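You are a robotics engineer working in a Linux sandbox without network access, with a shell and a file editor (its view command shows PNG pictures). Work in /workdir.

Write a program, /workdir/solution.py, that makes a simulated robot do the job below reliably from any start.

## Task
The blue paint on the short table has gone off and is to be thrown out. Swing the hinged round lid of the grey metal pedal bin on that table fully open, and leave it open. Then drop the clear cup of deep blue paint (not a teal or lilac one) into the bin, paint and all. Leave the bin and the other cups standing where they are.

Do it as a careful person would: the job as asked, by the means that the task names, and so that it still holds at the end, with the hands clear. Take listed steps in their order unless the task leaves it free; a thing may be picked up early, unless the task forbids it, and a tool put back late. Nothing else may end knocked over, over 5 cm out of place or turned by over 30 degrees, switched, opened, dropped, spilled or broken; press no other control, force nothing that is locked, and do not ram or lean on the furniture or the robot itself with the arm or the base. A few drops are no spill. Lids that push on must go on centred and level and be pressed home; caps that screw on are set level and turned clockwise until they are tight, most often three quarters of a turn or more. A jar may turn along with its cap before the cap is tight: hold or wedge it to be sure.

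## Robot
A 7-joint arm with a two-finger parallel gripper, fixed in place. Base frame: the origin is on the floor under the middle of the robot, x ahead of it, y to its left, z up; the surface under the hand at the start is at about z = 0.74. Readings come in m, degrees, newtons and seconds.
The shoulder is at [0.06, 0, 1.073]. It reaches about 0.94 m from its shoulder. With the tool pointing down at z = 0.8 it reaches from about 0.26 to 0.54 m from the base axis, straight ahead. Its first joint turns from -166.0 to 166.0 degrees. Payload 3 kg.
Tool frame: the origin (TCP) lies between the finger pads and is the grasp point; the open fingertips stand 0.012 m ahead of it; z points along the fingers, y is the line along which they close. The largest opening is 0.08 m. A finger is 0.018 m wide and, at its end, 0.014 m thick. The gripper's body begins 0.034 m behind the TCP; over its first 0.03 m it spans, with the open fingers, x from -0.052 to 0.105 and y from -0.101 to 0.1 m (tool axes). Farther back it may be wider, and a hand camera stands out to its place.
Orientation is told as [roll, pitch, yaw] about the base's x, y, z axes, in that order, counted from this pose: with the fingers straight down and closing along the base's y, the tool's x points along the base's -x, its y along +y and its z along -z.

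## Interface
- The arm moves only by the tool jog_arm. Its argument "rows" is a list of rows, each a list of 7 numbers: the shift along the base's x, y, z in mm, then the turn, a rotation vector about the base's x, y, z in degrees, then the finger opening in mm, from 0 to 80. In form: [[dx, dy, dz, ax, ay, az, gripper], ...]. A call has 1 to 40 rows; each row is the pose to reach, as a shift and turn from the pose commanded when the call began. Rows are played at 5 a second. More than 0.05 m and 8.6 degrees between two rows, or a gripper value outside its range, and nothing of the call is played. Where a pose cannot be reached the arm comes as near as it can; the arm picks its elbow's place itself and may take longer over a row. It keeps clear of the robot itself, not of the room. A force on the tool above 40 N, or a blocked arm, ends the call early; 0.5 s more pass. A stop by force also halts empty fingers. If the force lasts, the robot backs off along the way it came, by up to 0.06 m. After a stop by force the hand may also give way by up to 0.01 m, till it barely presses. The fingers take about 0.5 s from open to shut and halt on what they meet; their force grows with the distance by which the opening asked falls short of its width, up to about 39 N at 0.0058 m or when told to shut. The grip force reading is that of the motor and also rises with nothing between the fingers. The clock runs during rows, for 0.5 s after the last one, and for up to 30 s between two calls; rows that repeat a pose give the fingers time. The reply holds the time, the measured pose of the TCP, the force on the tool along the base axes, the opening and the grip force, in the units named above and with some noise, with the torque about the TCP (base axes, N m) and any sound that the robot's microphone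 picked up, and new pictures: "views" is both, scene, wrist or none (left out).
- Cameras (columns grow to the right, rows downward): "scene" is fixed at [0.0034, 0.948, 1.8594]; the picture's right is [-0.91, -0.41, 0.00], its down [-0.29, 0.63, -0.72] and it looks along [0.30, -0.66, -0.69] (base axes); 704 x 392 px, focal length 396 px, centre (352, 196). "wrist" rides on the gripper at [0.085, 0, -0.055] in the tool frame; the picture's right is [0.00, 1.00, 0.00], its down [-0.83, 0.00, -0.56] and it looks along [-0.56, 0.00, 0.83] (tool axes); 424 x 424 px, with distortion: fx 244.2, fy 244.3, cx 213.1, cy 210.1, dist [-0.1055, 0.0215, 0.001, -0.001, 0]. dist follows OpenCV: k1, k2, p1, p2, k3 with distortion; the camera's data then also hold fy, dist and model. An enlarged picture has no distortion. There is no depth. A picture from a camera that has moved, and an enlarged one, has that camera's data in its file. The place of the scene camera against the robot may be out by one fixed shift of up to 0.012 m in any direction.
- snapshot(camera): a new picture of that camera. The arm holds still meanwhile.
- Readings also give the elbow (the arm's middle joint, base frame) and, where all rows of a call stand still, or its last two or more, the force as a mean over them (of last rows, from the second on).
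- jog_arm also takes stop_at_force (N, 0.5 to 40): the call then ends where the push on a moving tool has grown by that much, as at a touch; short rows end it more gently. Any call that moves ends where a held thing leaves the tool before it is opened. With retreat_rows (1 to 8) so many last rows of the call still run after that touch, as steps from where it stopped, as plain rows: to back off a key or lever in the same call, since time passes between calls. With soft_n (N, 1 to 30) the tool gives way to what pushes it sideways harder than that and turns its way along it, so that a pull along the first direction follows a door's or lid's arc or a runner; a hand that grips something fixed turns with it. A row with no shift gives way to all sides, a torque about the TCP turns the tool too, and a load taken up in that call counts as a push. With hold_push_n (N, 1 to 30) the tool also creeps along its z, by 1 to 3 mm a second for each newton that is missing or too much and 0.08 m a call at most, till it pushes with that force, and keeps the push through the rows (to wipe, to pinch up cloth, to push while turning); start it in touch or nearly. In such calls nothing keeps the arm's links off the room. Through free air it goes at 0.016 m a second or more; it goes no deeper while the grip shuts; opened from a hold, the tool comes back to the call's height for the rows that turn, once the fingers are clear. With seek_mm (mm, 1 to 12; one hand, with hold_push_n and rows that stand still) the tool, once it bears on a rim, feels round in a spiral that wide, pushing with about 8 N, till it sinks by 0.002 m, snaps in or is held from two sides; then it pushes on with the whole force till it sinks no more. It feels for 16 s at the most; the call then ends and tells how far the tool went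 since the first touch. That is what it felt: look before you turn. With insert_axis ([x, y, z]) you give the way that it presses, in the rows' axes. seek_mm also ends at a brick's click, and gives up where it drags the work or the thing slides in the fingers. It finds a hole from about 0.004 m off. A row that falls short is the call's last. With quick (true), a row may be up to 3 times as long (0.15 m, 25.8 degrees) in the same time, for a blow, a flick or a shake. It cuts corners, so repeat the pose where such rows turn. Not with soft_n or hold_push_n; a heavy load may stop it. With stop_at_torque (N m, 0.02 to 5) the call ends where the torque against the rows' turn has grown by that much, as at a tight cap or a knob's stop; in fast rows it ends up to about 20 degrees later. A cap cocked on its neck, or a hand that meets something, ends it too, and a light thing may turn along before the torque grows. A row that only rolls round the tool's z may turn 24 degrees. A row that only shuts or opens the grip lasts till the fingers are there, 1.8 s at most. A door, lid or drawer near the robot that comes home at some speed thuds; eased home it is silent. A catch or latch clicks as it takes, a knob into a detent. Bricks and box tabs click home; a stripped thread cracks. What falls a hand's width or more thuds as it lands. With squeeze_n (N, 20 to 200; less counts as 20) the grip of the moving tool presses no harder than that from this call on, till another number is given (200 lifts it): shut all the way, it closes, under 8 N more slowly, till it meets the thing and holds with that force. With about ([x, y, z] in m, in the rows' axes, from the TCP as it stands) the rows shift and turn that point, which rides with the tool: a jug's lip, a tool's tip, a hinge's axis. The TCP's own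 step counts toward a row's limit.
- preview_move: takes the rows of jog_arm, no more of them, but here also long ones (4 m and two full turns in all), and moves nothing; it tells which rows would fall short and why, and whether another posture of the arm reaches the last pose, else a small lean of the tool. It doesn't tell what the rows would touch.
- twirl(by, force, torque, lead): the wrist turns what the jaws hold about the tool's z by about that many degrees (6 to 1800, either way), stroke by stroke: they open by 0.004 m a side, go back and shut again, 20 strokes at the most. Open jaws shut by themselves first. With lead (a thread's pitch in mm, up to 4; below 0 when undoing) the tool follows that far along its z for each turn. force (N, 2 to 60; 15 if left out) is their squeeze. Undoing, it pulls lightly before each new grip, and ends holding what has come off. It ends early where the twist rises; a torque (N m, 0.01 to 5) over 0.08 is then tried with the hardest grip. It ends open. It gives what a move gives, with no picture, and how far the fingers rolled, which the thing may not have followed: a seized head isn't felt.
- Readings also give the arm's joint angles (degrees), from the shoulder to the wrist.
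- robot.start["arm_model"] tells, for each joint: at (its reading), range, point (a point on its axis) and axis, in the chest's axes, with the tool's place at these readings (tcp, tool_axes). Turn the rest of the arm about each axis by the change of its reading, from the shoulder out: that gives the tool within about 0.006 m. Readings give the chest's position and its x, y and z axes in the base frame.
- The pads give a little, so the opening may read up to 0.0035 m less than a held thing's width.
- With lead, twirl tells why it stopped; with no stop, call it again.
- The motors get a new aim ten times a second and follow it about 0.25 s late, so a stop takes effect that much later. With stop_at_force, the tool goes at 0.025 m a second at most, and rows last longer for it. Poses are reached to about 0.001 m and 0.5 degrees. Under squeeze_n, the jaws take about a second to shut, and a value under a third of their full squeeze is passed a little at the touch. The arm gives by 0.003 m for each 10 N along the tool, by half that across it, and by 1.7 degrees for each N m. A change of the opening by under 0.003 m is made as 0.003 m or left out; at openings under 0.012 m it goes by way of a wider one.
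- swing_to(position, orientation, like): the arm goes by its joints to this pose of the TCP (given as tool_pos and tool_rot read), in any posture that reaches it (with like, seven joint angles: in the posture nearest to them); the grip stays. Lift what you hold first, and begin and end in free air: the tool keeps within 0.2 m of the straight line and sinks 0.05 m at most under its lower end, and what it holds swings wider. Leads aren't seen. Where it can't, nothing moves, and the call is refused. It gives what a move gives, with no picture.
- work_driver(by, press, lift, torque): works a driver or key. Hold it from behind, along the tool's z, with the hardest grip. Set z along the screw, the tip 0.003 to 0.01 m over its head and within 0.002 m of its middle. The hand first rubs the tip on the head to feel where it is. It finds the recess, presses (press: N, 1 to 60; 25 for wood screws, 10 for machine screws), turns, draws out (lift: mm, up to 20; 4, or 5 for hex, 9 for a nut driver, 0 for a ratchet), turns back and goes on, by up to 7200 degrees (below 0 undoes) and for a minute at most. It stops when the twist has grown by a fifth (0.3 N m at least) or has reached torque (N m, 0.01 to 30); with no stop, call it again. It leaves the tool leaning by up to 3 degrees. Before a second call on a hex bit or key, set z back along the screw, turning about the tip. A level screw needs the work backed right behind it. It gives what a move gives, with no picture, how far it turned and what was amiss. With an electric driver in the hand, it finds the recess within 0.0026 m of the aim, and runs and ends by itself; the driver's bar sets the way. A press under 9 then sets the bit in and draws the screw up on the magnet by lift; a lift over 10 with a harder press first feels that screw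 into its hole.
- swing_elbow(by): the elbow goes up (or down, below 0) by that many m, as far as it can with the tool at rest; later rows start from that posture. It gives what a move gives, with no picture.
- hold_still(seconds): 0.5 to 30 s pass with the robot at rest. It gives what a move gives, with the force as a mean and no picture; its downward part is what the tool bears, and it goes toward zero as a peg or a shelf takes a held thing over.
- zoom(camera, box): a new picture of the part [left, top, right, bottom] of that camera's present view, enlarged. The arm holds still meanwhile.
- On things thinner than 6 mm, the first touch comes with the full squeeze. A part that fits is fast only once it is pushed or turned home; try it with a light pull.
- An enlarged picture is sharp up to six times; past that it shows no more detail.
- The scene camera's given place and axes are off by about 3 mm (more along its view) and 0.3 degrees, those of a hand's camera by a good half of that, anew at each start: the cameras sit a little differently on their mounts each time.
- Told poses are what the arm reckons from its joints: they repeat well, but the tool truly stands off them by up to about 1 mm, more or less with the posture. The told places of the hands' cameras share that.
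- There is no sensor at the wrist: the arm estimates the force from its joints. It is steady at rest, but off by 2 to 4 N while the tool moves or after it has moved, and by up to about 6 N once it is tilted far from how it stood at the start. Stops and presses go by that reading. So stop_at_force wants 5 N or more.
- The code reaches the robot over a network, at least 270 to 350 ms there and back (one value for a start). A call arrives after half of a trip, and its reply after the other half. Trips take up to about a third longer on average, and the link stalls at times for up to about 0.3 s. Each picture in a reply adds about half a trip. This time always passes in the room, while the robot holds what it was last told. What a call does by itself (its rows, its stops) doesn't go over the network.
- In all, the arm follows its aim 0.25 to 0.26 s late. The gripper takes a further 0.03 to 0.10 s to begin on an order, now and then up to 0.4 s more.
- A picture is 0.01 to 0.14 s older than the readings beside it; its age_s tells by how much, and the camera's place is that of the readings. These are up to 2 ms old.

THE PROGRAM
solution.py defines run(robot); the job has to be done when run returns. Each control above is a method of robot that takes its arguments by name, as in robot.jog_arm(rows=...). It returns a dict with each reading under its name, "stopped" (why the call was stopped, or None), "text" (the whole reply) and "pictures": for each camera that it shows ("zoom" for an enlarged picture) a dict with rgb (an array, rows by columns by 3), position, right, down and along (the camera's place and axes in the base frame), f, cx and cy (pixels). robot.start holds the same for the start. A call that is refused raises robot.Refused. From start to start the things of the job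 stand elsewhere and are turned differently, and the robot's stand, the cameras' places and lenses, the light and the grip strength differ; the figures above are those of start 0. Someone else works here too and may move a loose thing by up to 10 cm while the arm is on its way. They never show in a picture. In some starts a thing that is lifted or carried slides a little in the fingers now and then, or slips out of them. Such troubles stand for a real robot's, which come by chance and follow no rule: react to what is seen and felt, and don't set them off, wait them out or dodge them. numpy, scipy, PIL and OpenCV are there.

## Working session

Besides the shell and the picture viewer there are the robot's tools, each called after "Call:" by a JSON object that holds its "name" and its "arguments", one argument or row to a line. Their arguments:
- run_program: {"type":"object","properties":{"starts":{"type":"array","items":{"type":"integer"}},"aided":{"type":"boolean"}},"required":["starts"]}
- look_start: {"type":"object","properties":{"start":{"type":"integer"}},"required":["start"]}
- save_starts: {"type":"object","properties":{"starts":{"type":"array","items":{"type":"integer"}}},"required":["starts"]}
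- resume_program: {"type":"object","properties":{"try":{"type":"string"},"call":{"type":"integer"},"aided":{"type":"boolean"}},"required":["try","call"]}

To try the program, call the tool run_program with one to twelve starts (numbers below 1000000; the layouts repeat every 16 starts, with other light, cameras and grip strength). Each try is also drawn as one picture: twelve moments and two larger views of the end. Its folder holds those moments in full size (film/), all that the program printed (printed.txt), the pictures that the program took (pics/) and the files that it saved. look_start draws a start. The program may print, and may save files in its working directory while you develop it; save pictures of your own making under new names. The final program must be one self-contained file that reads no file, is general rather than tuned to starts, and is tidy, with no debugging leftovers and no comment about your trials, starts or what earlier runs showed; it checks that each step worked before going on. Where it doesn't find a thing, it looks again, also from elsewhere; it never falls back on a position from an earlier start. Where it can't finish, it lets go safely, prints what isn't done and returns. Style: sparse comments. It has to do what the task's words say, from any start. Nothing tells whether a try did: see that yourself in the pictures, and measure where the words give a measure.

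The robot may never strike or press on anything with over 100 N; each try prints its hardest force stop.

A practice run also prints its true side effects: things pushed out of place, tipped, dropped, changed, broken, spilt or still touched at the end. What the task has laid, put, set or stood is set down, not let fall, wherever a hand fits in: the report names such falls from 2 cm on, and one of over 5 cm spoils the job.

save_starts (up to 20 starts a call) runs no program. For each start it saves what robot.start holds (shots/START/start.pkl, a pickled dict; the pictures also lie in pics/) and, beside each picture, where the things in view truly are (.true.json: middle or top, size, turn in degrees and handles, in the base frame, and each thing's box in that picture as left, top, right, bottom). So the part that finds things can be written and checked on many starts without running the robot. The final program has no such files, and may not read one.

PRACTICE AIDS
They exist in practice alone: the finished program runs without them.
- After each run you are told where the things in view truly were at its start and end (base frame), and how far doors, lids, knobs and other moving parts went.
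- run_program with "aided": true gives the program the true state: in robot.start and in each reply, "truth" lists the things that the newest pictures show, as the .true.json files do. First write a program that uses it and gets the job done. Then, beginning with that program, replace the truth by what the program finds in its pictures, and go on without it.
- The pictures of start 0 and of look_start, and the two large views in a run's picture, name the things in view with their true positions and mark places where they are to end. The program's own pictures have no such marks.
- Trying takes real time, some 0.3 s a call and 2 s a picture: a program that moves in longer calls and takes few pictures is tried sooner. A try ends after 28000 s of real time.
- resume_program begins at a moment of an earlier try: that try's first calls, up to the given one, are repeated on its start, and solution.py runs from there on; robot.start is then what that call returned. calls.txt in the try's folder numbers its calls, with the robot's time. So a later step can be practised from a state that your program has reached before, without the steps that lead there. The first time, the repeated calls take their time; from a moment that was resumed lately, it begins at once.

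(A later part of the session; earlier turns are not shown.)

```bash
cd /workdir && sed -n 400,760p solution.py
```

```text
        cost, X, r = posture_cost(chain, q, chain.fk(q))
        gap = (bin_.distance(X) - r).min(-1)
        total += cost + (miss / 0.005) ** 2 + 2 * short(gap, 0.05) + short((X[..., 2] - r)[:, :10].min(-1) - 0.88, 0.05)
        total += UNSAFE * ((gap < 0.004) | (miss > 0.004))
    total += 0.01 * ((first - q_now) ** 2).sum(-1) + 3 * short(jaw_room(xy, R, others), 0.025)
    k = np.argmin(total)
    return total[k], (first[k], (yaw[k], lean[k], slant[k]))


def jaw_room(xy, R, others):
    if not len(others):
        return np.full(R.shape[:-2], 1.0)
    jaws = xy + np.array([-0.053, 0.053])[:, None] * R[..., None, :2, 1]
    return np.linalg.norm(jaws[..., None, :] - others, axis=-1).min((-1, -2)) - CUP_R - 0.015


def carry_path(bin_, p, R, cup, genes):
    """Poses that take the held cup (its middle is at cup, in tool axes) into the bin's mouth, and the hand back out."""
    via1, via2, spin, tilt, off, sink = np.split(genes, [3, 6, 7, 9, 11], -1)
    start = p + R @ cup
    over = np.array([*bin_.xy, bin_.top + 0.085]) + np.concatenate([off, 0 * sink], -1)
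    one = np.array([*start[:2], over[..., 2].max()]) + via1
    two = (one + over) / 2 + via2
    legs = [(start, one, 0.0, 0.3), (one, two, 0.3, 0.65), (two, over, 0.65, 1.0)]
    path = []
    for a, b, u0, u1 in legs:
        for u in np.linspace(0, 1, 5)[1:]:
            w = u0 + (u1 - u0) * u
            lean = Rot.from_rotvec(np.concatenate([tilt, 0 * sink], -1) * max(0, (w - 0.3) / 0.7))
            Q = (lean * Rot.from_rotvec(spin * w * UP)).as_matrix() @ R
            path.append((a + (b - a) * u - Q @ cup, Q))
    top = path[-1][0]
    return path + [(top - sink * u * UP, Q) for u in (0.5, 1.0)]


def plan_carry(chain, bin_, q0, cup, rng):
    p0, R0 = chain.fk(q0)[:2]
    spread = np.array([0.06, 0.06, 0.06, 0.08, 0.08, 0.08, 0.8, 0.15, 0.15, 0.015, 0.015, 0.03])
    genes = rng.normal(0, 1, (300, 12)) * spread
    genes[:, 11] += 0.1
    genes[:, 6] *= 1.5
    genes[::2, 2] += 0.1
    genes[::2, 5] += 0.1
    for k in range(7):
        genes[:, 11] = np.clip(genes[:, 11], 0.01, 0.13)
        for part, most in ((slice(7, 9), 0.42), (slice(9, 11), 0.045)):
            genes[:, part] *= np.minimum(1, most / np.linalg.norm(genes[:, part], axis=1, keepdims=True))
        q = np.tile(q0, (len(genes), 1))
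        total = 2 * (genes[:, 7:9] ** 2).sum(-1) + 150 * (genes[:, 9:11] ** 2).sum(-1) + short(genes[:, 11], 0.13) + short(genes[:, 11], 0.05)
        for i, (p, R) in enumerate(carry_path(bin_, p0, R0, cup, genes)):
            before = q
            q, miss = chain.ik(p, R, q, steps=3)
            cost, X, r = posture_cost(chain, q, chain.fk(q))
            held = p + R @ cup
            gap, room = bin_.distance(X, hollow=i > 11) - r, bin_.distance(held, hollow=i > 11) - 0.052
            cost += (miss / 0.005) ** 2 + 2 * short(gap.min(-1), 0.035) + 2 * short(room, 0.025) + 0.2 * ((q - before) ** 2).sum(-1)
            cost += short(held[:, 2] - min(p0[2] - 0.05 + 0.03 * i, 1.0), 0.02)
            total += cost + 3 * np.maximum(cost - 0.5, 0) + UNSAFE * (np.minimum(gap.min(-1), room) < 0)
        order = np.argsort(total)
        best = genes[order[:20]]
        genes = np.vstack([best, best.repeat(7, 0) + rng.normal(0, 0.75 ** k, (140, 12)) * spread * (rng.random((140, 12)) < 0.5)])
    return total[order[0]], carry_path(bin_, p0, R0, cup, best[0])


class View:
    """A picture with its camera."""

    def __init__(self, pic, shift=0.0):
        self.rgb = np.asarray(pic['rgb'], np.float32)
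        self.place = np.array(pic['position'], float) + shift
        self.axes = np.array([pic['right'], pic['down'], pic['along']], float)
        self.f = np.array([pic['f'], pic.get('fy', pic['f'])])
        self.centre = np.array([pic['cx'], pic['cy']])
        self.dist = np.zeros(5) if pic.get('dist') is None else np.array(pic['dist'], float)
        self.size = np.array(self.rgb.shape[1::-1])
        self.log = cv2.GaussianBlur(np.log(self.rgb + 12), (0, 0), 0.8)

    def project(self, X):
        d = (X - self.place) @ self.axes.T
        x, y = np.moveaxis(np.clip(d[..., :2] / np.maximum(d[..., 2:], 1e-6), -2.5, 2.5), -1, 0)
        k1, k2, p1, p2, k3 = self.dist
        r = x * x + y * y
        g = 1 + r * (k1 + r * (k2 + r * k3))
        return self.centre + self.f * np.stack([x * g + 2 * p1 * x * y + p2 * (r + 2 * x * x), y * g + p1 * (r + 2 * y * y) + 2 * p2 * x * y], -1)

    def pixel(self, X):
        """The size of a pixel at X."""
        return np.linalg.norm(X - self.place, axis=-1) / self.f[0]

    def read(self, image, X):
        """The image's values where X shows; NaN outside the picture."""
        uv = self.project(X).astype(np.float32)
        flat = uv.reshape(-1, 2)
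        flat = np.resize(flat, (-(-len(flat) // 1000), 1000, 2))
        out = cv2.remap(image, flat, None, cv2.INTER_LINEAR, borderValue=(np.nan,) * 4)
        return out.reshape((-1,) + image.shape[2:])[:uv.size // 2].reshape(uv.shape[:-1] + image.shape[2:])

    def edge(self, inner, outer, full=0.12):
        """How plainly, from 0 to 1, an edge shows between each pair of points."""
        d = np.linalg.norm(self.read(self.log, inner) - self.read(self.log, outer), axis=-1)
        return np.nan_to_num(d ** 1.5 / (d ** 1.5 + full ** 1.5))

    def light(self, X):
        return self.read(self.log, X).mean(-1)


def climb(score, x, step, rounds, reach=2):
    """Grid search about x that narrows by half each round; score takes a batch of candidates."""
    n = len(x)
    offsets = np.stack(np.meshgrid(*[np.arange(-reach, reach + 1)] * n), -1).reshape(-1, n)
    for k in range(rounds):
        tried = x + offsets * step / 2 ** k
        s = score(tried)
        x = tried[np.argmax(s)]
        offsets = offsets[np.abs(offsets).max(1) <= 2]
    return x, s.max()


def mount_error(pic, p, R):
    """How far the hand camera sits from its told place, in tool axes, by the edges of the open fingers' black pads."""
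    view = View(pic)
    light = cv2.GaussianBlur(view.rgb.mean(-1), (0, 0), 0.7)
    edge = np.array([[0.009, 0.0492, z] for z in np.linspace(-0.004, 0.009, 8)] + [[x, 0.048, -0.006] for x in np.linspace(-0.007, 0.007, 8)])
    edge = np.vstack([edge, edge * [1, -1, 1]])
    out = 0.0005 * np.sign(edge) * [0, 1, 0]

    def score(shift):
        inner, outer = (view.read(light, p + (edge + k * out - shift[:, None]) @ R.T) for k in (-1, 1))
        return np.sqrt(np.maximum(outer - inner, 0) / (outer + inner + 20)).mean(-1)

    shift, best = climb(score, np.zeros(3), 0.0007, 3, reach=10)
    return shift if best > 0.4 else np.zeros(3)


def circle(n):
    a = np.arange(n) * 2 * np.pi / n
    return np.stack([np.cos(a), np.sin(a), 0 * a], -1)


def level_grid(xy, half, step, z):
    g = np.arange(-half, half + step / 2, step)
    return np.stack([*np.meshgrid(xy[0] + g, xy[1] + g), np.full((len(g), len(g)), z)], -1)


def lid_guesses(view, count=4):
    """Places within reach where a plain grey disc of the lid's size shows at the lid's height, as (score, xy)."""
    step = 0.005
    X = level_grid((0, 0), 1.15, step, TABLE + BIN_H + 0.012)
    flat = view.read(view.log, X)
    gy, gx = np.gradient(flat, axis=(0, 1))
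    edges = np.zeros(X.shape[:2], np.float32)
    for u in circle(48):
        across, along = (np.linalg.norm(gx * a + gy * b, axis=-1) for a, b in ((u[0], u[1]), (u[1], -u[0])))
        edge = cv2.dilate(np.nan_to_num(np.clip((across - 1.5 * along) / 0.06, 0, 1)).astype(np.float32), np.ones((3, 3)))
        edges += np.roll(edge, tuple(np.rint(-u[1::-1] * BIN_R / step).astype(int)), (0, 1)) / 48
    light = flat.mean(-1)
    plain = (np.linalg.norm(np.hypot(gx, gy), axis=-1) < 0.06) & (np.ptp(flat, axis=-1) < 0.35) & (light > np.log(55)) & (light < np.log(235))
    disc = cv2.getStructuringElement(cv2.MORPH_ELLIPSE, (41, 41)).astype(np.float32)
    score = edges * cv2.filter2D(plain.astype(np.float32), -1, disc / disc.sum()) ** 2
    reach = np.linalg.norm(X[..., :2], axis=-1)
    score[(reach < 0.3) | (reach > 1.0)] = 0
    score = cv2.GaussianBlur(score, (0, 0), 1)
    out = []
    for _ in range(count):
        k = np.unravel_index(np.argmax(score), score.shape)
        out.append((score[k], X[k][:2]))
        score[np.linalg.norm(X - X[k], axis=-1) < 0.1] = 0
    return out


def at_height(xy, z):
    return np.concatenate([xy, np.full(xy.shape[:-1] + (1,), z)], -1)[..., None, :]


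def fit_shut_lid(view, xy):
    """The middle of the shut lid by its outline, and how much of that outline shows."""
    U, z = circle(100), TABLE + BIN_H + HINGE_UP
    sight = view.place - at_height(xy, z) - BIN_R * U
    slant = np.degrees(np.arctan2((sight * U).sum(-1), sight[:, 2]))
    r = np.interp(slant, [-55, -47, -35, -17, 0], [0.137, 0.1315, 0.129, 0.127, 0.1255])[:, None]
    d = max(0.001, 1.3 * view.pixel(at_height(xy, z)[0]))
    return climb(lambda c: view.edge(at_height(c, z) + (r - d) * U, at_height(c, z) + (r + d) * U).mean(-1), xy, 0.0016, 4, reach=20)


def tab_outline(d):
    """Pairs of points just inside and outside the tab's edge, in lid axes."""
    tip = np.array([[TAB_END, s, 0.003] for s in np.linspace(-0.028, 0.028, 12)])
    side = np.array([[r, np.interp(r, [0.25, 0.27], [0.037, 0.034]), 0.003] for r in np.linspace(0.251, 0.266, 6)])
    P = np.vstack([tip, side, side * [1, -1, 1]])
    out = np.repeat([[d, 0, 0], [0, d, 0], [0, -d, 0]], [12, 6, 6], 0)
    return P - out, P + out


def on_lid(xy, yaw, angle, P):
    """Points P of the lid in the base frame, for a batch of yaws and angles."""
    r, s, n = P.T
    yaw, angle = np.broadcast_arrays(np.asarray(yaw)[..., None], np.asarray(angle)[..., None])
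    ahead, up = r * np.cos(angle) - n * np.sin(angle) - HINGE_BACK, r * np.sin(angle) + n * np.cos(angle)
    return np.stack([xy[0] + ahead * np.cos(yaw) - s * np.sin(yaw), xy[1] + ahead * np.sin(yaw) + s * np.cos(yaw), TABLE + BIN_H + HINGE_UP + up], -1)


YAWS = np.radians(np.arange(0, 360, 0.25))


def tab_scores(view, xy):
    """How well the shut lid's dark tab shows in each direction."""
    middle = np.array([*xy, TABLE + BIN_H + 0.02])
    inner, outer = (on_lid(xy, YAWS, 0.0, P) for P in tab_outline(max(0.001, 1.3 * view.pixel(middle))))
    face = np.array([[r, s, 0.004] for r in (0.257, 0.262, 0.267) for s in np.linspace(-0.029, 0.029, 7)])
    shade = view.read(view.log, on_lid(xy, YAWS, 0.0, face)) - np.median(view.read(view.log, middle + 0.09 * circle(30)), 0)
    level = np.median(shade, 1, keepdims=True)
    even = np.exp(-((shade - level).mean(-1) / 0.25) ** 2)
    dark = np.clip((-level.mean(-1) - 0.25) / 0.3, 0, 1) * np.clip(0.6 + 6 * (level[..., 0] - level[..., 2]), 0.3, 1)
    return np.nan_to_num(even * dark).mean(-1) * view.edge(inner, outer, 0.2).mean(-1)


def best_yaw(scores):
    """The best direction, its score and the score of its best rival."""
    k = np.argmax(scores)
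    return YAWS[k], scores[k], scores[np.cos(YAWS - YAWS[k]) < 0.85].max()


def body_in_place(view, xy):
    """From close by: whether the bin's two sides and the dark band under its lid fit xy about as well as any place."""
    sight = view.place[:2] - xy
    bearing, half = np.arctan2(sight[1], sight[0]), np.arccos(min(1, 0.1215 / np.linalg.norm(sight)))
    a = bearing + half * np.array([-1, 1, *np.linspace(-0.9, 0.9, 30)])
    U = np.stack([np.cos(a), np.sin(a), 0 * a], -1)
    inner, outer = ((r * U[:2, None] + np.linspace(0.08, 0.33, 15)[:, None] * UP).reshape(-1, 3) for r in (0.12, 0.123))

    def score(c):
        foot = at_height(c, TABLE)
        low, band, high = (view.light(foot + 0.1226 * U[2:] + (BIN_H + h) * UP) for h in (-0.0095, -0.002, 0.0055))
        return view.edge(foot + inner, foot + outer).mean(-1) + np.nan_to_num(np.clip((np.minimum(low, high) - band) / 0.25, -1, 1)).mean(-1)

    return climb(score, xy, 0.001, 2, reach=4)[1] > 0.8 * climb(score, xy, 0.002, 2, reach=50)[1]


def fit_mouth(view, xy):
    """The middle of the open bin's black mouth, and how much of its rim shows."""
    U, z = circle(72), TABLE + BIN_H + 0.002

    def rough(c):
        inside, outside = (view.light(at_height(c, z) + r * U) for r in (0.107, 0.131))
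        return np.nan_to_num(np.clip(outside - inside, -0.5, 0.5)).mean(-1)

    def fine(c):
        inside, rim = (view.light(at_height(c, z) + r * U) for r in (0.1148, 0.118))
        return np.nan_to_num(np.tanh((rim - inside) / 0.6) * (inside < np.log(75))).mean(-1)

    return climb(fine, climb(rough, xy, 0.006, 1, reach=20)[0], 0.0015, 3, reach=12)


LID_PROFILE = [(0.1233, -0.0027), (0.1251, 0.006), (0.116, 0.015), (0.095, 0.024), (0.05, 0.03)]
LID_SHAPE = np.vstack([[HINGE_BACK, 0, n] + r * circle(60) for r, n in LID_PROFILE])
TAB_SHAPE = np.array([[r, k * s, n] for r, s in ((0.249, 0.037), (0.268, 0.034), (TAB_END, 0.03)) for k in (-1, 1) for n in (0, TAB_THICK)])


def silhouette(view, bin_, shape, count):
    """Pairs of points, in lid axes, just inside and outside a convex part's outline in the picture."""
    A = bin_.axes(bin_.angle)
    uv = view.project(bin_.hinge + shape @ A.T)
    hull = ConvexHull(uv).vertices
    hull = np.append(hull, hull[0])
    sides = np.diff(uv[hull], axis=0)
    run = np.append(0, np.cumsum(np.linalg.norm(sides, axis=1)))
    at = (np.arange(count) + 0.5) / count * run[-1]
    P = np.column_stack([np.interp(at, run, c) for c in shape[hull].T])
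    out = 0.0013 * unit(sides[np.searchsorted(run, at) - 1, ::-1] * [1, -1]) @ view.axes[:2] @ A
    return P - out, P + out


def fit_open_lid(view, xy, yaw):
    """The raised lid's yaw and angle, by its outline and its tab's, and how much of them shows."""
    x, angle = np.array([yaw, np.radians(80)]), LID_OPEN
    for reach in (50, 8):
        parts = [silhouette(view, Bin(*xy, x[0], angle), shape, count) for shape, count in ((LID_SHAPE, 56), (TAB_SHAPE, 28))]
        inner, outer = (np.vstack(P) for P in zip(*parts))
        x, seen = climb(lambda x: view.edge(on_lid(xy, *x.T, inner), on_lid(xy, *x.T, outer)).mean(-1), x, np.radians([0.5, 0.4]), 3, reach)
        angle = x[1]
    return x, seen


PAINT_R, PAINT_UP = 0.025, 0.04


def hsv(view):
    return np.moveaxis(cv2.cvtColor(cv2.GaussianBlur(view.rgb, (0, 0), 0.8), cv2.COLOR_RGB2HSV), -1, 0)


def blueness(view):
    """From 0 to 1: deep blue, as against teal, lilac and grey."""
    hue, sat, val = hsv(view)
    return (np.clip((20 - np.abs(hue - 217)) / 8, 0, 1) * np.clip((sat - 0.35) / 0.3, 0, 1) * np.clip((val - 20) / 25, 0, 1)).astype(np.float32)


def paint_spots(view, colour, xy, half, least):
    """Places round xy where a patch of that colour and of a cup's size shows at the paint's height, as (score, xy)."""
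    step = 0.004
    X = level_grid(xy, half + 0.06, step, TABLE + PAINT_UP)
    flat = np.nan_to_num(view.read(colour, X))
    r = np.linalg.norm(level_grid((0, 0), 0.06, step, 0), axis=-1)
    disc, ring = r < PAINT_R - 0.002, (r > 0.04) & (r < 0.06)
    score = cv2.filter2D(flat, -1, (disc / disc.sum() - 1.5 * ring / ring.sum()).astype(np.float32))
    score[np.abs(X[..., :2] - xy).max(-1) > half] = 0
    out = []
    while score.max() > least and len(out) < 16:
        k = np.unravel_index(np.argmax(score), score.shape)
        out.append((score[k], X[k][:2]))
        score[np.linalg.norm(X - X[k], axis=-1) < 0.055] = 0
    return out


def fit_cup(view, xy):
    """The upright cup's place by its paint's surface and its rim, and how well each of them shows."""
    U = circle(60)
    blue = view.log[..., 2] - view.log[..., 0]
    d = max(0.0008, 1.3 * view.pixel(at_height(xy, TABLE + PAINT_UP)[0]))

    def paint(c):
        inner, outer = (view.read(blue, at_height(c, TABLE + PAINT_UP) + (PAINT_R + k) * U) for k in (-d, d))
        return np.nan_to_num(np.tanh((inner - outer) / 0.5)).mean(-1)

    def rim(c):
        inner, mid, outer = (view.light(at_height(c, TABLE + CUP_H - 0.001) + (0.0322 + k) * U) for k in (-0.0024, 0, 0.0024))
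        return np.nan_to_num(np.tanh(np.maximum(np.minimum(mid - inner, mid - outer), np.minimum(inner - mid, outer - mid)).clip(0) / 0.08)).mean(-1)

    xy = climb(lambda c: paint(c) + 0.7 * rim(c), xy, 0.001, 3, reach=22)[0]
    return xy, paint(xy), rim(xy)


def paintedness(view):
    """From 0 to 1: any paint's colour, pale lilac included."""
    shade = view.log - np.percentile(view.log.reshape(-1, 3)[::7], 70, axis=0)
    tint = np.ptp(shade, axis=-1)
    return np.maximum(np.clip((tint - 0.4) / 0.2, 0, 1), np.clip((tint - 0.12) / 0.08, 0, 1) * np.clip((shade.max(-1) + 0.05) / 0.1, 0, 1)).astype(np.float32)


def cup_between_jaws(view, xy):
    place, paint, _ = fit_cup(view, xy)
    return paint > 0.25 and np.linalg.norm(place - xy) < 0.01


def mouth_points(bin_):
    X = level_grid(bin_.xy, 0.11, 0.002, bin_.top)
    return X[np.linalg.norm(X[..., :2] - bin_.xy, axis=-1) < 0.11]


def mouth_below(view, bin_):
    """Whether the place of the bin's mouth is mostly black, the held cup aside."""
    X = mouth_points(bin_)
    light = view.light(X)[view.read(blueness(view), X) < 0.1]
    return np.sum(light < np.log(60)) > 0.5 * len(light)


def blue_inside(view, bin_):
    return np.sum(view.read(blueness(view), mouth_points(bin_)) > 0.3) > 20


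OPEN_ENOUGH = np.radians(91.5)
```

```bash
cd /workdir && sed -n 760,1060p solution.py
```

```text
class Trouble(Exception):
    pass


def best_plan(plan, good, most, what):
    """Repeats a random search until its cost is good; gives up if it stays over most."""
    plans = [plan()]
    while len(plans) < 5 and plans[-1][0] > good:
        plans.append(plan())
    cost, best = min(plans, key=lambda p: p[0])
    if cost > most:
        raise Trouble(f'found no safe way to {what}')
    return best


def slanted(bearing, slant):
    return unit(slant * np.array([np.cos(bearing), np.sin(bearing), 0]) - UP)


class Job:
    def __init__(self, robot):
        self.robot, self.arm, self.rng = robot, Arm(robot), np.random.default_rng(0)
        self.chain, self.bin = self.arm.chain, UnseenBin()
        pic, p, R = robot.start['pictures']['wrist'], self.arm.p, self.arm.R
        self.lens = R.T @ (pic['position'] - p), R.T @ unit(np.array(pic['along']) - 0.25 * np.array(pic['down']))
        self.mount = mount_error(pic, p, R)
        self.views = [View(robot.start['pictures']['scene']), self.hand_view(pic)]
        self.trail = []

    def hand_view(self, pic):
        return View(pic, self.arm.R @ self.mount)

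    def snapshot(self, camera='wrist'):
        pic = self.robot.snapshot(camera=camera)['pictures'][camera]
        self.views.append(self.hand_view(pic) if camera == 'wrist' else View(pic))
        return self.views[-1]

    def close_up(self, wide, target, radius):
        middle, half = wide.project(target), radius / wide.pixel(target)
        middle = np.clip(middle, 0, wide.size)
        box = np.clip([middle - half, middle + half], 0, wide.size).astype(int)
        return self.hand_view(self.robot.zoom(camera='wrist', box=box.ravel().tolist())['pictures']['zoom'])

    def go(self, goal):
        """Swings to a posture, round the bin; False if there is no clear way."""
        arm = self.arm
        way = next(filter(None, (plan_swing(self.chain, arm.q, goal, self.bin, self.rng) for _ in range(3))), None)
        for via in way or []:
            for q in split_swing(self.chain, arm.q, via):
                try:
                    reply = arm.swing(q)
                except self.robot.Refused:
                    reply = arm.move(zip(*self.chain.fk(np.linspace(arm.q, q, 10)[1:])[:2]), step=0.04, turn=8)
                if reply['stopped']:
                    return False
        return way is not None and arm.near(self.chain.fk(goal)[0], 0.02)

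    def look(self, target, distance, way=-UP):
        for _ in range(2):
            for q in plan_look(self.chain, self.lens, self.arm.q, target, distance, self.bin, self.rng, way):
                if self.go(q):
                    return self.snapshot()
        raise Trouble('found no clear way to a viewpoint')

    def lid_candidates(self):
        def guesses(views):
            found = [g for view in views for g in lid_guesses(view) if g[0] > 0.55]
            return [xy for _, xy in sorted(found, key=lambda g: -g[0])[:2]]

        bearing = np.arctan2(self.arm.p[1], self.arm.p[0])
        yield from guesses(self.views[-2:])
        yield from guesses([self.snapshot('scene')])
        for a in bearing + np.radians([0, -55, -110, 55, 110]):
            yield from guesses([self.look(np.array([0.65 * np.cos(a), 0.65 * np.sin(a), TABLE + BIN_H]), 0.45, slanted(a, 0.4))])

    def measure_shut_bin(self, xy):
        """Looks down on a supposed lid, from more sides if its tab is in doubt."""
        places, scores, way = [], 0, -UP
        for k in range(5):
            wide = self.look(np.array([*xy, TABLE + BIN_H]), 0.37, way)
            score, guess = lid_guesses(wide)[0]
            if score < 0.65:
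                return None
            close = self.close_up(wide, np.array([*guess, TABLE + BIN_H]), 0.18)
            place, outline = fit_shut_lid(close, guess)
            if np.linalg.norm(place - xy) > (0.008 if places else 0.06):
                places, scores, xy = [], 0, place
            elif outline > 0.55:
                places.append(place)
                xy, scores = np.mean(places, 0), scores + tab_scores(close, place)
                yaw, best, rival = best_yaw(scores / len(places))
                if best > 0.4 and best > (2 if len(places) == 1 else 1.4) * rival:
                    return Bin(*xy, yaw)
                way = slanted(yaw + np.pi + 2.1 * k, 0.35)
        return None

    def find_shut_bin(self):
        self.bin = UnseenBin()
        for xy in self.lid_candidates():
            found = self.measure_shut_bin(xy)
            if found:
                self.bin = found
                return
        raise Trouble('did not find the bin')

    def measure_lid(self):
        """Looks at the bin from its front and takes its place and the lid's angle anew."""
        old = self.bin
        target = old.hinge + 0.06 * old.front + 0.1 * UP
        for turn in (0, 0.8, -0.8):
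            wide = self.look(target, 0.42, slanted(old.yaw + np.pi + turn, 0.5))
            close = self.close_up(wide, target, 0.26)
            xy, rim = fit_mouth(close, old.xy)
            if rim > 0.35:
                (yaw, angle), outline = fit_open_lid(close, xy, old.yaw)
                if outline > 0.45:
                    self.bin = Bin(*xy, yaw, min(angle, LID_OPEN))
                    return
            elif any(s > 0.7 and np.linalg.norm(c - old.xy) < 0.13 for s, c in lid_guesses(wide)):
                return self.find_shut_bin()
        raise Trouble('could not make out the lid')

    def lift_lid(self, past, trust):
        """Puts the shut fingers under the tab and swings the lid up, a little past its stop."""
        arm, bin_ = self.arm, self.bin
        q, path = best_plan(lambda: plan_lift(self.chain, bin_, arm.q, self.rng), 0.3, 15, "reach the lid's tab")
        arm.set_grip(0)
        if not self.go(q):
            return
        arm.move(path[:1])
        if bin_.angle == 0 and not trust and not body_in_place(self.snapshot(), bin_.xy):
            return
        if arm.move(path[1:3], step=0.01, stop_at_force=12)['stopped']:
            arm.move(path[:1], step=0.01)
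            return
        (end, R), arc = path[15], path[3:15]
        arm.move(arc + [(end + past * bin_.axes(LID_OPEN)[:, 2], R)], step=0.012, stop_at_force=20)
        if arm.near(end, 0.02):
            arm.move(path[16:], step=0.01)
            bin_.angle = LID_OPEN
        else:
            passed = np.argmin([np.linalg.norm(p - arm.p) for p, _ in arc]) + 3
            arm.move(path[:passed][::-1], step=0.01)

    def open_lid(self):
        for attempt in range(5):
            if self.bin.angle > OPEN_ENOUGH:
                return
            self.lift_lid(0.003 + 0.001 * attempt, trust=attempt > 1)
            self.arm.set_grip(80)
            self.measure_lid()
        if self.bin.angle <= OPEN_ENOUGH:
            raise Trouble('the lid did not stay fully open')

    def blue_spots(self, view, xy, half, least):
        spots = paint_spots(view, blueness(view), xy, half, least)
        return [(s, c) for s, c in spots if np.linalg.norm(c - self.bin.xy) > BIN_R and np.linalg.norm(c) < 1.0]

    def cup_candidates(self):
        def guesses(views):
            found = [g for view in views for g in self.blue_spots(view, self.bin.xy, 0.7, 0.2)]
            return [xy for _, xy in sorted(found, key=lambda g: -g[0])[:2]]

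        yield from guesses(self.views[-1:])
        yield from guesses([self.snapshot('scene')] + self.views[:2])
        bearing = np.arctan2(*-self.bin.xy[::-1])
        for a in bearing + np.radians([-60, 0, 60, -120, 120]):
            xy = self.bin.xy + 0.33 * np.array([np.cos(a), np.sin(a)])
            yield from guesses([self.look(np.array([*xy, TABLE]), 0.55)])

    def measure_cup(self, wide, xy, half):
        """The place of the upright blue cup near xy, or None."""
        for _, guess in self.blue_spots(wide, xy, half, 0.4)[:2]:
            place, paint, rim = fit_cup(self.close_up(wide, np.array([*guess, TABLE + 0.06]), 0.07), guess)
            if paint > 0.4 and rim > 0.2:
                return place
        return None

    def find_cup(self):
        """The blue cup's place and those of its neighbours."""
        for guess in self.cup_candidates():
            wide = self.look(np.array([*guess, TABLE + PAINT_UP]), 0.42)
            xy = self.measure_cup(wide, guess, 0.2)
            if xy is not None:
                spots = paint_spots(wide, paintedness(wide), xy, 0.2, 0.25)
                return xy, np.array([c for _, c in spots if np.linalg.norm(c - xy) > 0.045])
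        raise Trouble('did not find the blue cup standing on the table')

    def holding(self):
        return self.arm.grip == 0 and 0.04 < self.arm.last['width'] < 0.074

    def rise(self):
        arm = self.arm
        if arm.p[2] < HIGH:
            arm.move([(arm.p + (HIGH - arm.p[2]) * UP, arm.R)], step=0.02)

    def take_cup(self, xy, others):
        """Grips the cup under its rim and lifts it; gives its middle in tool axes, or None with the hand back up."""
        arm = self.arm
        q, attitude = best_plan(lambda: plan_grasp(self.chain, self.bin, xy, others, arm.q, self.rng), 0.3, UNSAFE, 'grip the cup')
        if not self.go(q):
            return None
        path = grasp_path(xy, *attitude)
        arm.move(path[:3])
        xy = self.measure_cup(self.snapshot(), xy, 0.02) if arm.near(path[2][0], 0.01) else None
        if xy is not None:
            path = grasp_path(xy, *attitude)
            arm.move(path[2:3])
            arm.move(path[3:4], step=0.01, stop_at_force=8)
            if arm.near(path[3][0], 0.008) and cup_between_jaws(self.snapshot(), xy):
                arm.set_grip(0, squeeze_n=20)
                self.trail = [path[3]]
                if self.holding():
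                    self.carry(path[4:], step=0.012)
                    if not self.holding():
                        self.rise()
                        return None
                    return path[3][1].T @ (np.array([*xy, TABLE + CUP_H / 2]) - path[3][0])
                arm.set_grip(80)
        arm.move(path[2::-1] if arm.p[2] < path[2][0][2] - 0.01 else path[:1], step=0.015)
        return None

    def carry(self, poses, **kw):
        for leg in (poses[k:k + 4] for k in range(0, len(poses), 4)):
            self.arm.move(leg, **kw)
            if not self.holding() or not self.arm.near(leg[-1][0], 0.012):
                return False
            self.trail += leg
        return True

    def drop_cup(self, middle):
        """Carries the held cup into the bin's mouth and lets it go; False if it was lost on the way."""
        arm = self.arm
        for _ in range(4):
            path = best_plan(lambda: plan_carry(self.chain, self.bin, arm.q, middle, self.rng), 1.0, UNSAFE, 'carry the cup to the bin')
            if self.carry(path[:12], step=0.02, turn=5):
                xy, rim = fit_mouth(self.snapshot(), self.bin.xy)
                if rim > 0.2 and np.linalg.norm(xy - self.bin.xy) > 0.015:
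                    self.bin = Bin(*xy, self.bin.yaw, self.bin.angle)
                    continue
                if not mouth_below(self.views[-1], self.bin):
                    raise Trouble("did not see the bin's open mouth under the cup")
                arm.move(path[12:], step=0.015, stop_at_force=10)
                arm.set_grip(80)
                arm.move(path[11:12])
                return True
            if not self.holding():
                self.rise()
                return False
        raise Trouble('could not bring the cup over the bin')

    def cup_in_bin(self):
        top = np.array([*self.bin.xy, self.bin.top])
        for way in (-UP, slanted(self.bin.yaw + np.pi, 0.25)):
            wide = self.look(top, 0.37, way)
            if blue_inside(self.close_up(wide, top, 0.13), self.bin):
                return True
        return False

    def throw_cup(self):
        for _ in range(5):
            middle = self.take_cup(*self.find_cup())
            if middle is not None:
                self.drop_cup(middle)
            self.arm.set_grip(80)
            if middle is not None and self.cup_in_bin():
                return
        raise Trouble('did not get the cup into the bin')

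    def let_go(self):
        """Sets a held cup back where it stood and lifts the hand clear."""
        arm = self.arm
        if self.holding():
            p, R = self.trail[0]
            arm.move(self.trail[:0:-1] + [(p + 0.04 * UP, R)], step=0.02, turn=5)
            arm.move([(p, R)], step=0.01, stop_at_force=6)
            arm.set_grip(80)
            arm.move([(arm.p - HOVER * R[:, 2], R)], step=0.015)
        self.rise()


def run(robot):
    job = Job(robot)
    undone = 'the lid is not fully open and the blue cup is not in the bin'
    try:
        job.find_shut_bin()
        job.open_lid()
        undone = 'the blue cup is not in the bin'
        job.throw_cup()
        undone = 'the lid may not be fully open'
        job.measure_lid()
        job.open_lid()
        print(f'Done: the lid stands open at {np.degrees(job.bin.angle):.0f} degrees and the blue cup is in the bin.')
    except (Trouble, robot.Refused) as trouble:
        print(f'Not finished: {undone} ({trouble}).')
        try:
            job.let_go()
        except robot.Refused as refusal:
            print(f'Could not move the hand clear ({refusal}).')
```

Call:
{"name": "run_program", "arguments": {
  "starts": [113,114,115,128,116,117,118,119,120,121,122,123],
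  "aided": false
}}

```text
start 113: the program ran to its end; ended at 103 s after 44 calls; force stops 0; side effects: none; picture: runs/018_start113/film.png
truly, at the start (base frame, m): pedal bin lid middle [0.491, 0.418, 1.103], turned to -0.0 degrees (shut 0.0, open 94.0); paint cup middle [0.125, 0.335, 0.783], turned -117.0 degrees; pedal bin middle [0.491, 0.419, 0.912], turned 23.0 degrees
truly, at the end (base frame, m): pedal bin lid middle [0.434, 0.556, 1.214], turned to 94.0 degrees (shut 0.0, open 94.0); paint cup middle [0.481, 0.42, 0.807], turned -59.0 degrees; pedal bin middle [0.49, 0.419, 0.912], turned 22.0 degrees
truly, parts that move: pedal bin lid turns from 0 (shut) to 94 (open) degrees: -0 at the start, -0 to 94 on the way, 94 at the end; pedal turns from 0 (shut) to 6 (open) degrees: -0 at the start, -0 to -0 on the way, -0 at the end
Done: the lid stands open at 94 degrees and the blue cup is in the bin.

start 114: the program ran to its end; ended at 104 s after 44 calls; force stops 0; side effects: none; picture: runs/018_start114/film.png
truly, at the start (base frame, m): pedal bin lid middle [0.454, 0.58, 1.103], turned to -0.0 degrees (shut 0.0, open 94.0); paint cup middle [0.096, 0.452, 0.783], turned -8.0 degrees; pedal bin middle [0.455, 0.58, 0.912], turned -91.0 degrees
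truly, at the end (base frame, m): pedal bin lid middle [0.604, 0.578, 1.214], turned to 94.0 degrees (shut 0.0, open 94.0); paint cup middle [0.459, 0.574, 0.807], turned -52.0 degrees; pedal bin middle [0.456, 0.579, 0.912], turned -90.0 degrees
truly, parts that move: pedal bin lid turns from 0 (shut) to 94 (open) degrees: -0 at the start, -0 to 94 on the way, 94 at the end; pedal turns from 0 (shut) to 6 (open) degrees: -0 at the start, -0 to -0 on the way, -0 at the end
Done: the lid stands open at 94 degrees and the blue cup is in the bin.

start 115: the program ran to its end; ended at 108 s after 43 calls; force stops 0; side effects: none; picture: runs/018_start115/film.png
truly, at the start (base frame, m): pedal bin lid middle [0.71, 0.19, 1.103], turned to -0.0 degrees (shut 0.0, open 94.0); paint cup middle [0.233, 0.295, 0.783], turned 164.0 degrees; pedal bin middle [0.71, 0.191, 0.912], turned 9.0 degrees
truly, at the end (base frame, m): pedal bin lid middle [0.688, 0.338, 1.214], turned to 94.0 degrees (shut 0.0, open 94.0); paint cup middle [0.695, 0.196, 0.807], turned 5.0 degrees; pedal bin middle [0.71, 0.191, 0.912], turned 8.0 degrees
truly, parts that move: pedal bin lid turns from 0 (shut) to 94 (open) degrees: -0 at the start, -0 to 94 on the way, 94 at the end; pedal turns from 0 (shut) to 6 (open) degrees: -0 at the start, -0 to -0 on the way, -0 at the end
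Done: the lid stands open at 94 degrees and the blue cup is in the bin.

start 128: the program ran to its end; ended at 119 s after 42 calls; force stops 0; side effects: none; picture: runs/018_start128/film.png
truly, at the start (base frame, m): pedal bin lid middle [0.286, 0.48, 1.103], turned to -0.0 degrees (shut 0.0, open 94.0); paint cup middle [0.055, 0.437, 0.783], turned -32.0 degrees; pedal bin middle [0.285, 0.479, 0.912], turned 149.0 degrees
truly, at the end (base frame, m): pedal bin lid middle [0.208, 0.352, 1.214], turned to 94.0 degrees (shut 0.0, open 94.0); paint cup middle [0.267, 0.424, 0.791], turned -17.0 degrees; pedal bin middle [0.285, 0.479, 0.912], turned 149.0 degrees
truly, parts that move: pedal bin lid turns from 0 (shut) to 94 (open) degrees: -0 at the start, -0 to 94 on the way, 94 at the end; pedal turns from 0 (shut) to 6 (open) degrees: -0 at the start, -0 to -0 on the way, -0 at the end
Done: the lid stands open at 94 degrees and the blue cup is in the bin.

start 116: the program ran to its end; ended at 107 s after 44 calls; force stops 0; side effects: none; picture: runs/018_start116/film.png
truly, at the start (base frame, m): pedal bin lid middle [0.394, 0.73, 1.103], turned to -0.0 degrees (shut 0.0, open 94.0); paint cup middle [0.228, 0.421, 0.783], turned 5.0 degrees; pedal bin middle [0.395, 0.73, 0.912], turned -91.0 degrees
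truly, at the end (base frame, m): pedal bin lid middle [0.543, 0.728, 1.214], turned to 94.0 degrees (shut 0.0, open 94.0); paint cup middle [0.406, 0.772, 0.791], turned -28.0 degrees; pedal bin middle [0.395, 0.73, 0.912], turned -91.0 degrees
truly, parts that move: pedal bin lid turns from 0 (shut) to 94 (open) degrees: -0 at the start, -0 to 94 on the way, 94 at the end; pedal turns from 0 (shut) to 6 (open) degrees: -0 at the start, -0 to -0 on the way, -0 at the end
Done: the lid stands open at 93 degrees and the blue cup is in the bin.

start 117: the program ran to its end; ended at 99 s after 42 calls; force stops 0; side effects: none; picture: runs/018_start117/film.png
truly, at the start (base frame, m): pedal bin lid middle [0.411, 0.755, 1.103], turned to -0.0 degrees (shut 0.0, open 94.0); paint cup middle [0.176, 0.611, 0.783], turned -109.0 degrees; pedal bin middle [0.412, 0.754, 0.912], turned -122.0 degrees; paper towel middle [0.706, 0.041, 0.914], its own corners [[0.71, -0.059, 0.862], [0.717, 0.14, 0.86], [0.701, 0.14, 0.967], [0.696, -0.057, 0.969]], 27% lying open
truly, at the end (base frame, m): pedal bin lid middle [0.537, 0.675, 1.214], turned to 94.0 degrees (shut 0.0, open 94.0); paint cup middle [0.422, 0.784, 0.807], turned -69.0 degrees; pedal bin middle [0.412, 0.754, 0.912], turned -122.0 degrees
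truly, parts that move: pedal bin lid turns from 0 (shut) to 94 (open) degrees: -0 at the start, -0 to 94 on the way, 94 at the end; pedal turns from 0 (shut) to 6 (open) degrees: -0 at the start, -0 to -0 on the way, -0 at the end
Done: the lid stands open at 93 degrees and the blue cup is in the bin.

start 118: the program ran to its end; ended at 113 s after 44 calls; force stops 0; side effects: none; picture: runs/018_start118/film.png
truly, at the start (base frame, m): pedal bin lid middle [0.407, 0.473, 1.103], turned to -0.0 degrees (shut 0.0, open 94.0); paint cup middle [0.127, 0.435, 0.783], turned 159.0 degrees; pedal bin middle [0.406, 0.473, 0.912], turned 90.0 degrees
truly, at the end (base frame, m): pedal bin lid middle [0.258, 0.473, 1.214], turned to 94.0 degrees (shut 0.0, open 94.0); paint cup middle [0.352, 0.508, 0.791], turned 50.0 degrees; pedal bin middle [0.406, 0.473, 0.912], turned 90.0 degrees
truly, parts that move: pedal bin lid turns from 0 (shut) to 94 (open) degrees: -0 at the start, -0 to 94 on the way, 94 at the end; pedal turns from 0 (shut) to 6 (open) degrees: -0 at the start, -0 to -0 on the way, -0 at the end
Done: the lid stands open at 94 degrees and the blue cup is in the bin.

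start 119: the program ran to its end; ended at 107 s after 44 calls; force stops 0; side effects: none; picture: runs/018_start119/film.png
truly, at the start (base frame, m): pedal bin lid middle [0.316, 0.418, 1.103], turned to -0.0 degrees (shut 0.0, open 94.0); paint cup middle [0.083, 0.364, 0.783], turned 129.0 degrees; pedal bin middle [0.317, 0.418, 0.912], turned -85.0 degrees
truly, at the end (base frame, m): pedal bin lid middle [0.464, 0.43, 1.214], turned to 94.0 degrees (shut 0.0, open 94.0); paint cup middle [0.298, 0.412, 0.807], turned 133.0 degrees; pedal bin middle [0.317, 0.418, 0.912], turned -85.0 degrees
truly, parts that move: pedal bin lid turns from 0 (shut) to 94 (open) degrees: -0 at the start, -0 to 94 on the way, 94 at the end; pedal turns from 0 (shut) to 6 (open) degrees: -0 at the start, -0 to -0 on the way, -0 at the end
Done: the lid stands open at 94 degrees and the blue cup is in the bin.

start 120: the program ran to its end; ended at 116 s after 46 calls; force stops 0; side effects: none; picture: runs/018_start120/film.png
truly, at the start (base frame, m): pedal bin lid middle [0.463, 0.53, 1.103], turned to -0.0 degrees (shut 0.0, open 94.0); paint cup middle [0.212, 0.574, 0.783], turned 89.0 degrees; pedal bin middle [0.462, 0.53, 0.912], turned 74.0 degrees
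truly, at the end (base frame, m): pedal bin lid middle [0.32, 0.572, 1.214], turned to 94.0 degrees (shut 0.0, open 94.0); paint cup middle [0.46, 0.553, 0.807], turned -153.0 degrees; pedal bin middle [0.462, 0.53, 0.912], turned 74.0 degrees
truly, parts that move: pedal bin lid turns from 0 (shut) to 94 (open) degrees: -0 at the start, -0 to 94 on the way, 94 at the end; pedal turns from 0 (shut) to 6 (open) degrees: -0 at the start, -0 to -0 on the way, -0 at the end
Done: the lid stands open at 94 degrees and the blue cup is in the bin.

start 121: the program ran to its end; ended at 94 s after 40 calls; force stops 0; side effects: none; picture: runs/018_start121/film.png
truly, at the start (base frame, m): pedal bin lid middle [0.439, 0.521, 1.103], turned to -0.0 degrees (shut 0.0, open 94.0); paint cup middle [0.161, 0.45, 0.783], turned -37.0 degrees; pedal bin middle [0.44, 0.521, 0.912], turned -114.0 degrees
truly, at the end (base frame, m): pedal bin lid middle [0.576, 0.461, 1.214], turned to 94.0 degrees (shut 0.0, open 94.0); paint cup middle [0.444, 0.541, 0.807], turned -84.0 degrees; pedal bin middle [0.44, 0.521, 0.912], turned -114.0 degrees
truly, parts that move: pedal bin lid turns from 0 (shut) to 94 (open) degrees: -0 at the start, -0 to 94 on the way, 94 at the end; pedal turns from 0 (shut) to 6 (open) degrees: -0 at the start, -0 to -0 on the way, -0 at the end
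Done: the lid stands open at 93 degrees and the blue cup is in the bin.

start 122: the program ran to its end; ended at 114 s after 44 calls; force stops 0; side effects: none; picture: runs/018_start122/film.png
truly, at the start (base frame, m): pedal bin lid middle [0.388, 0.511, 1.103], turned to -0.0 degrees (shut 0.0, open 94.0); paint cup middle [0.099, 0.45, 0.783], turned -153.0 degrees; pedal bin middle [0.387, 0.511, 0.912], turned 100.0 degrees
truly, at the end (base frame, m): pedal bin lid middle [0.241, 0.486, 1.214], turned to 94.0 degrees (shut 0.0, open 94.0); paint cup middle [0.434, 0.498, 0.807], turned 115.0 degrees; pedal bin middle [0.387, 0.51, 0.912], turned 100.0 degrees
truly, parts that move: pedal bin lid turns from 0 (shut) to 94 (open) degrees: -0 at the start, -0 to 94 on the way, 94 at the end; pedal turns from 0 (shut) to 6 (open) degrees: -0 at the start, -0 to -0 on the way, -0 at the end
Done: the lid stands open at 94 degrees and the blue cup is in the bin.

start 123: the program ran to its end; ended at 102 s after 45 calls; force stops 0; side effects: none; picture: runs/018_start123/film.png
truly, at the start (base frame, m): pedal bin lid middle [0.339, 0.457, 1.103], turned to -0.0 degrees (shut 0.0, open 94.0); paint cup middle [-0.01, 0.423, 0.783], turned -148.0 degrees; pedal bin middle [0.34, 0.457, 0.912], turned -108.0 degrees
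truly, at the end (base frame, m): pedal bin lid middle [0.481, 0.411, 1.214], turned to 94.0 degrees (shut 0.0, open 94.0); paint cup middle [0.339, 0.451, 0.807], turned 173.0 degrees; pedal bin middle [0.34, 0.457, 0.912], turned -108.0 degrees
truly, parts that move: pedal bin lid turns from 0 (shut) to 94 (open) degrees: -0 at the start, -0 to 94 on the way, 94 at the end; pedal turns from 0 (shut) to 6 (open) degrees: -0 at the start, -0 to -0 on the way, -0 at the end
Done: the lid stands open at 94 degrees and the blue cup is in the bin.
```

View /workdir/runs/018_start128/film.png

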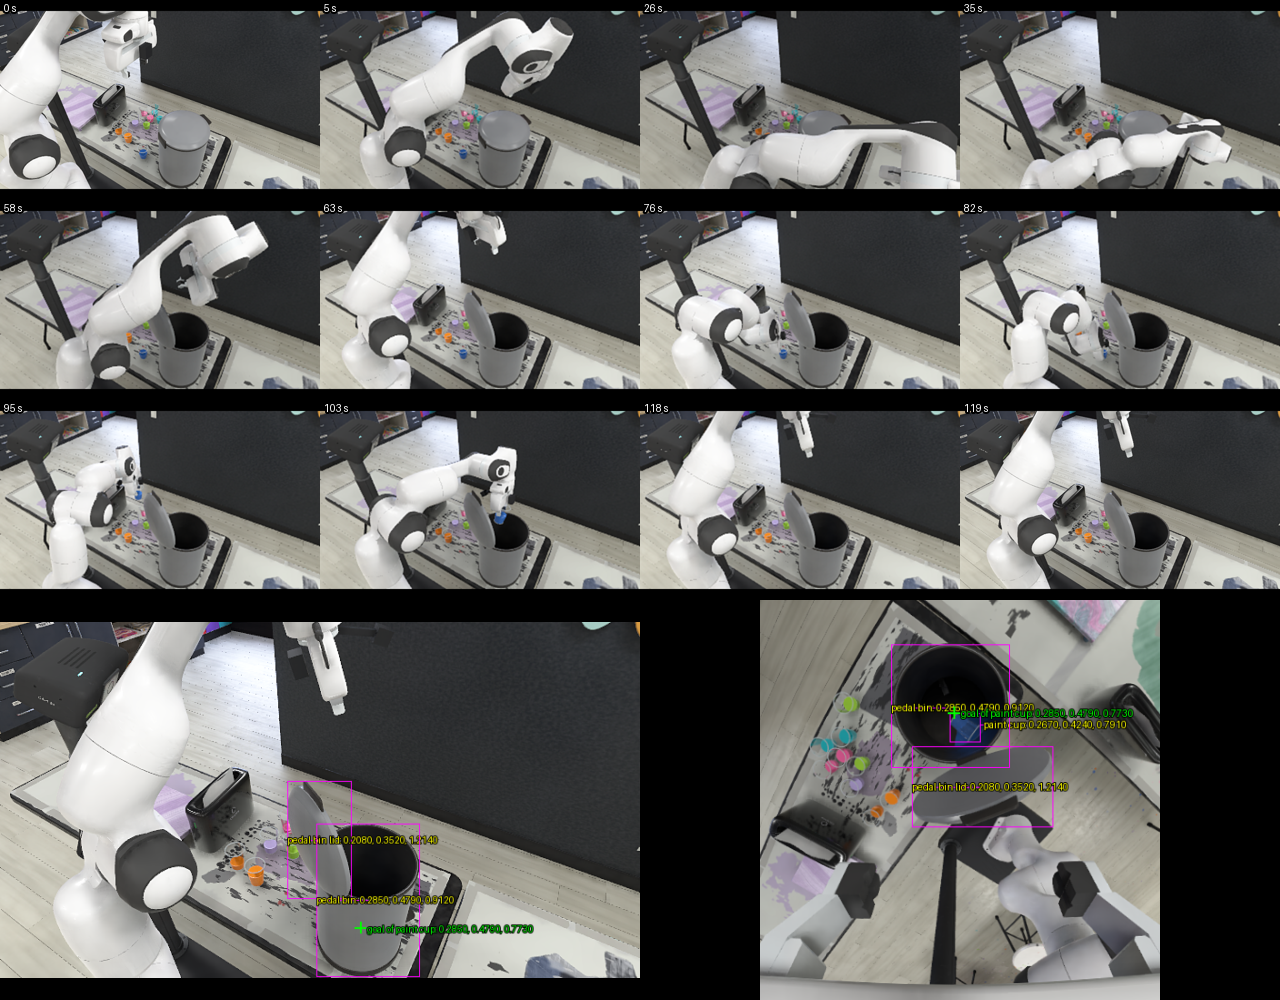

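```bash
cd /workdir && cp solution.py old/solution_v2.py && cat sheet.py && ls runs/018_start128/pics runs/018_start128 && cat runs/018_start128/calls.txt | cut -c1-160
```

```text
import cv2,glob,sys,numpy as np
def sheet(fs,out='pics/z.png',cols=4,size=350):
    ims=[]
    for f in fs:
        m=cv2.imread(f) if isinstance(f,str) else f
        k=size/max(m.shape[:2]); m=cv2.resize(m,None,fx=k,fy=k,interpolation=cv2.INTER_AREA if k<1 else cv2.INTER_CUBIC)
        if isinstance(f,str): cv2.putText(m,f.split('/')[1].split('_')[1][5:]+':'+f.split('/')[-1][:3],(3,14),0,.5,(0,0,255),1)
        ims.append(m)
    h=max(m.shape[0] for m in ims)
    o=np.zeros((h*((len(ims)+cols-1)//cols),size*cols,3),np.uint8)
    for i,m in enumerate(ims): o[i//cols*h:i//cols*h+m.shape[0],i%cols*size:i%cols*size+m.shape[1]]=m
    cv2.imwrite(out,o)
if __name__=='__main__':
    sheet(sys.argv[3:],cols=int(sys.argv[1]),size=int(sys.argv[2]))
runs/018_start128:
calls.txt
film
film.png
pics
printed.txt
solution.py

runs/018_start128/pics:
000_scene.json
000_scene.png
000_wrist.json
000_wrist.png
002_wrist.json
002_wrist.png
003_zoom.json
003_zoom.png
012_wrist.json
012_wrist.png
022_wrist.json
022_wrist.png
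023_zoom.json
023_zoom.png
027_wrist.json
027_wrist.png
028_zoom.json
028_zoom.png
032_wrist.json
032_wrist.png
033_zoom.json
033_zoom.png
037_wrist.json
037_wrist.png
046_wrist.json
046_wrist.png
052_wrist.json
052_wrist.png
053_zoom.json
053_zoom.png
056_wrist.json
056_wrist.png
057_zoom.json
057_zoom.png
1 3.9 s swing_to
2 4.3 s snapshot
3 5.5 s zoom
4 19.5 s jog_arm
5 22.8 s swing_to
6 26.0 s swing_to
7 28.9 s swing_to
8 29.9 s jog_arm
9 30.3 s snapshot
10 34.5 s jog_arm
11 51.1 s jog_arm
12 55.0 s jog_arm
13 58.0 s jog_arm
14 60.3 s jog_arm
15 62.4 s swing_to
16 62.8 s snapshot
17 63.3 s zoom
18 68.8 s swing_to
19 69.2 s snapshot
20 69.7 s zoom
21 73.8 s swing_to
22 76.5 s jog_arm
23 76.8 s snapshot
24 77.4 s zoom
25 78.6 s jog_arm
26 82.3 s jog_arm
27 82.7 s snapshot
28 85.6 s jog_arm
29 88.0 s jog_arm
30 95.3 s jog_arm
31 98.5 s jog_arm
32 102.6 s jog_arm
33 102.9 s snapshot
34 105.4 s jog_arm
35 107.5 s jog_arm
36 108.7 s jog_arm
37 110.6 s swing_to
38 110.9 s snapshot
39 111.4 s zoom
40 118.3 s swing_to
41 118.6 s snapshot
42 119.1 s zoom
```

```bash
cd /workdir && fs=""; for d in runs/018_start*; do fs="$fs $(ls $d/pics/*zoom.png | tail -2 | head -1)"; done; python3 sheet.py 4 330 $fs
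```

```text
(no output)
```

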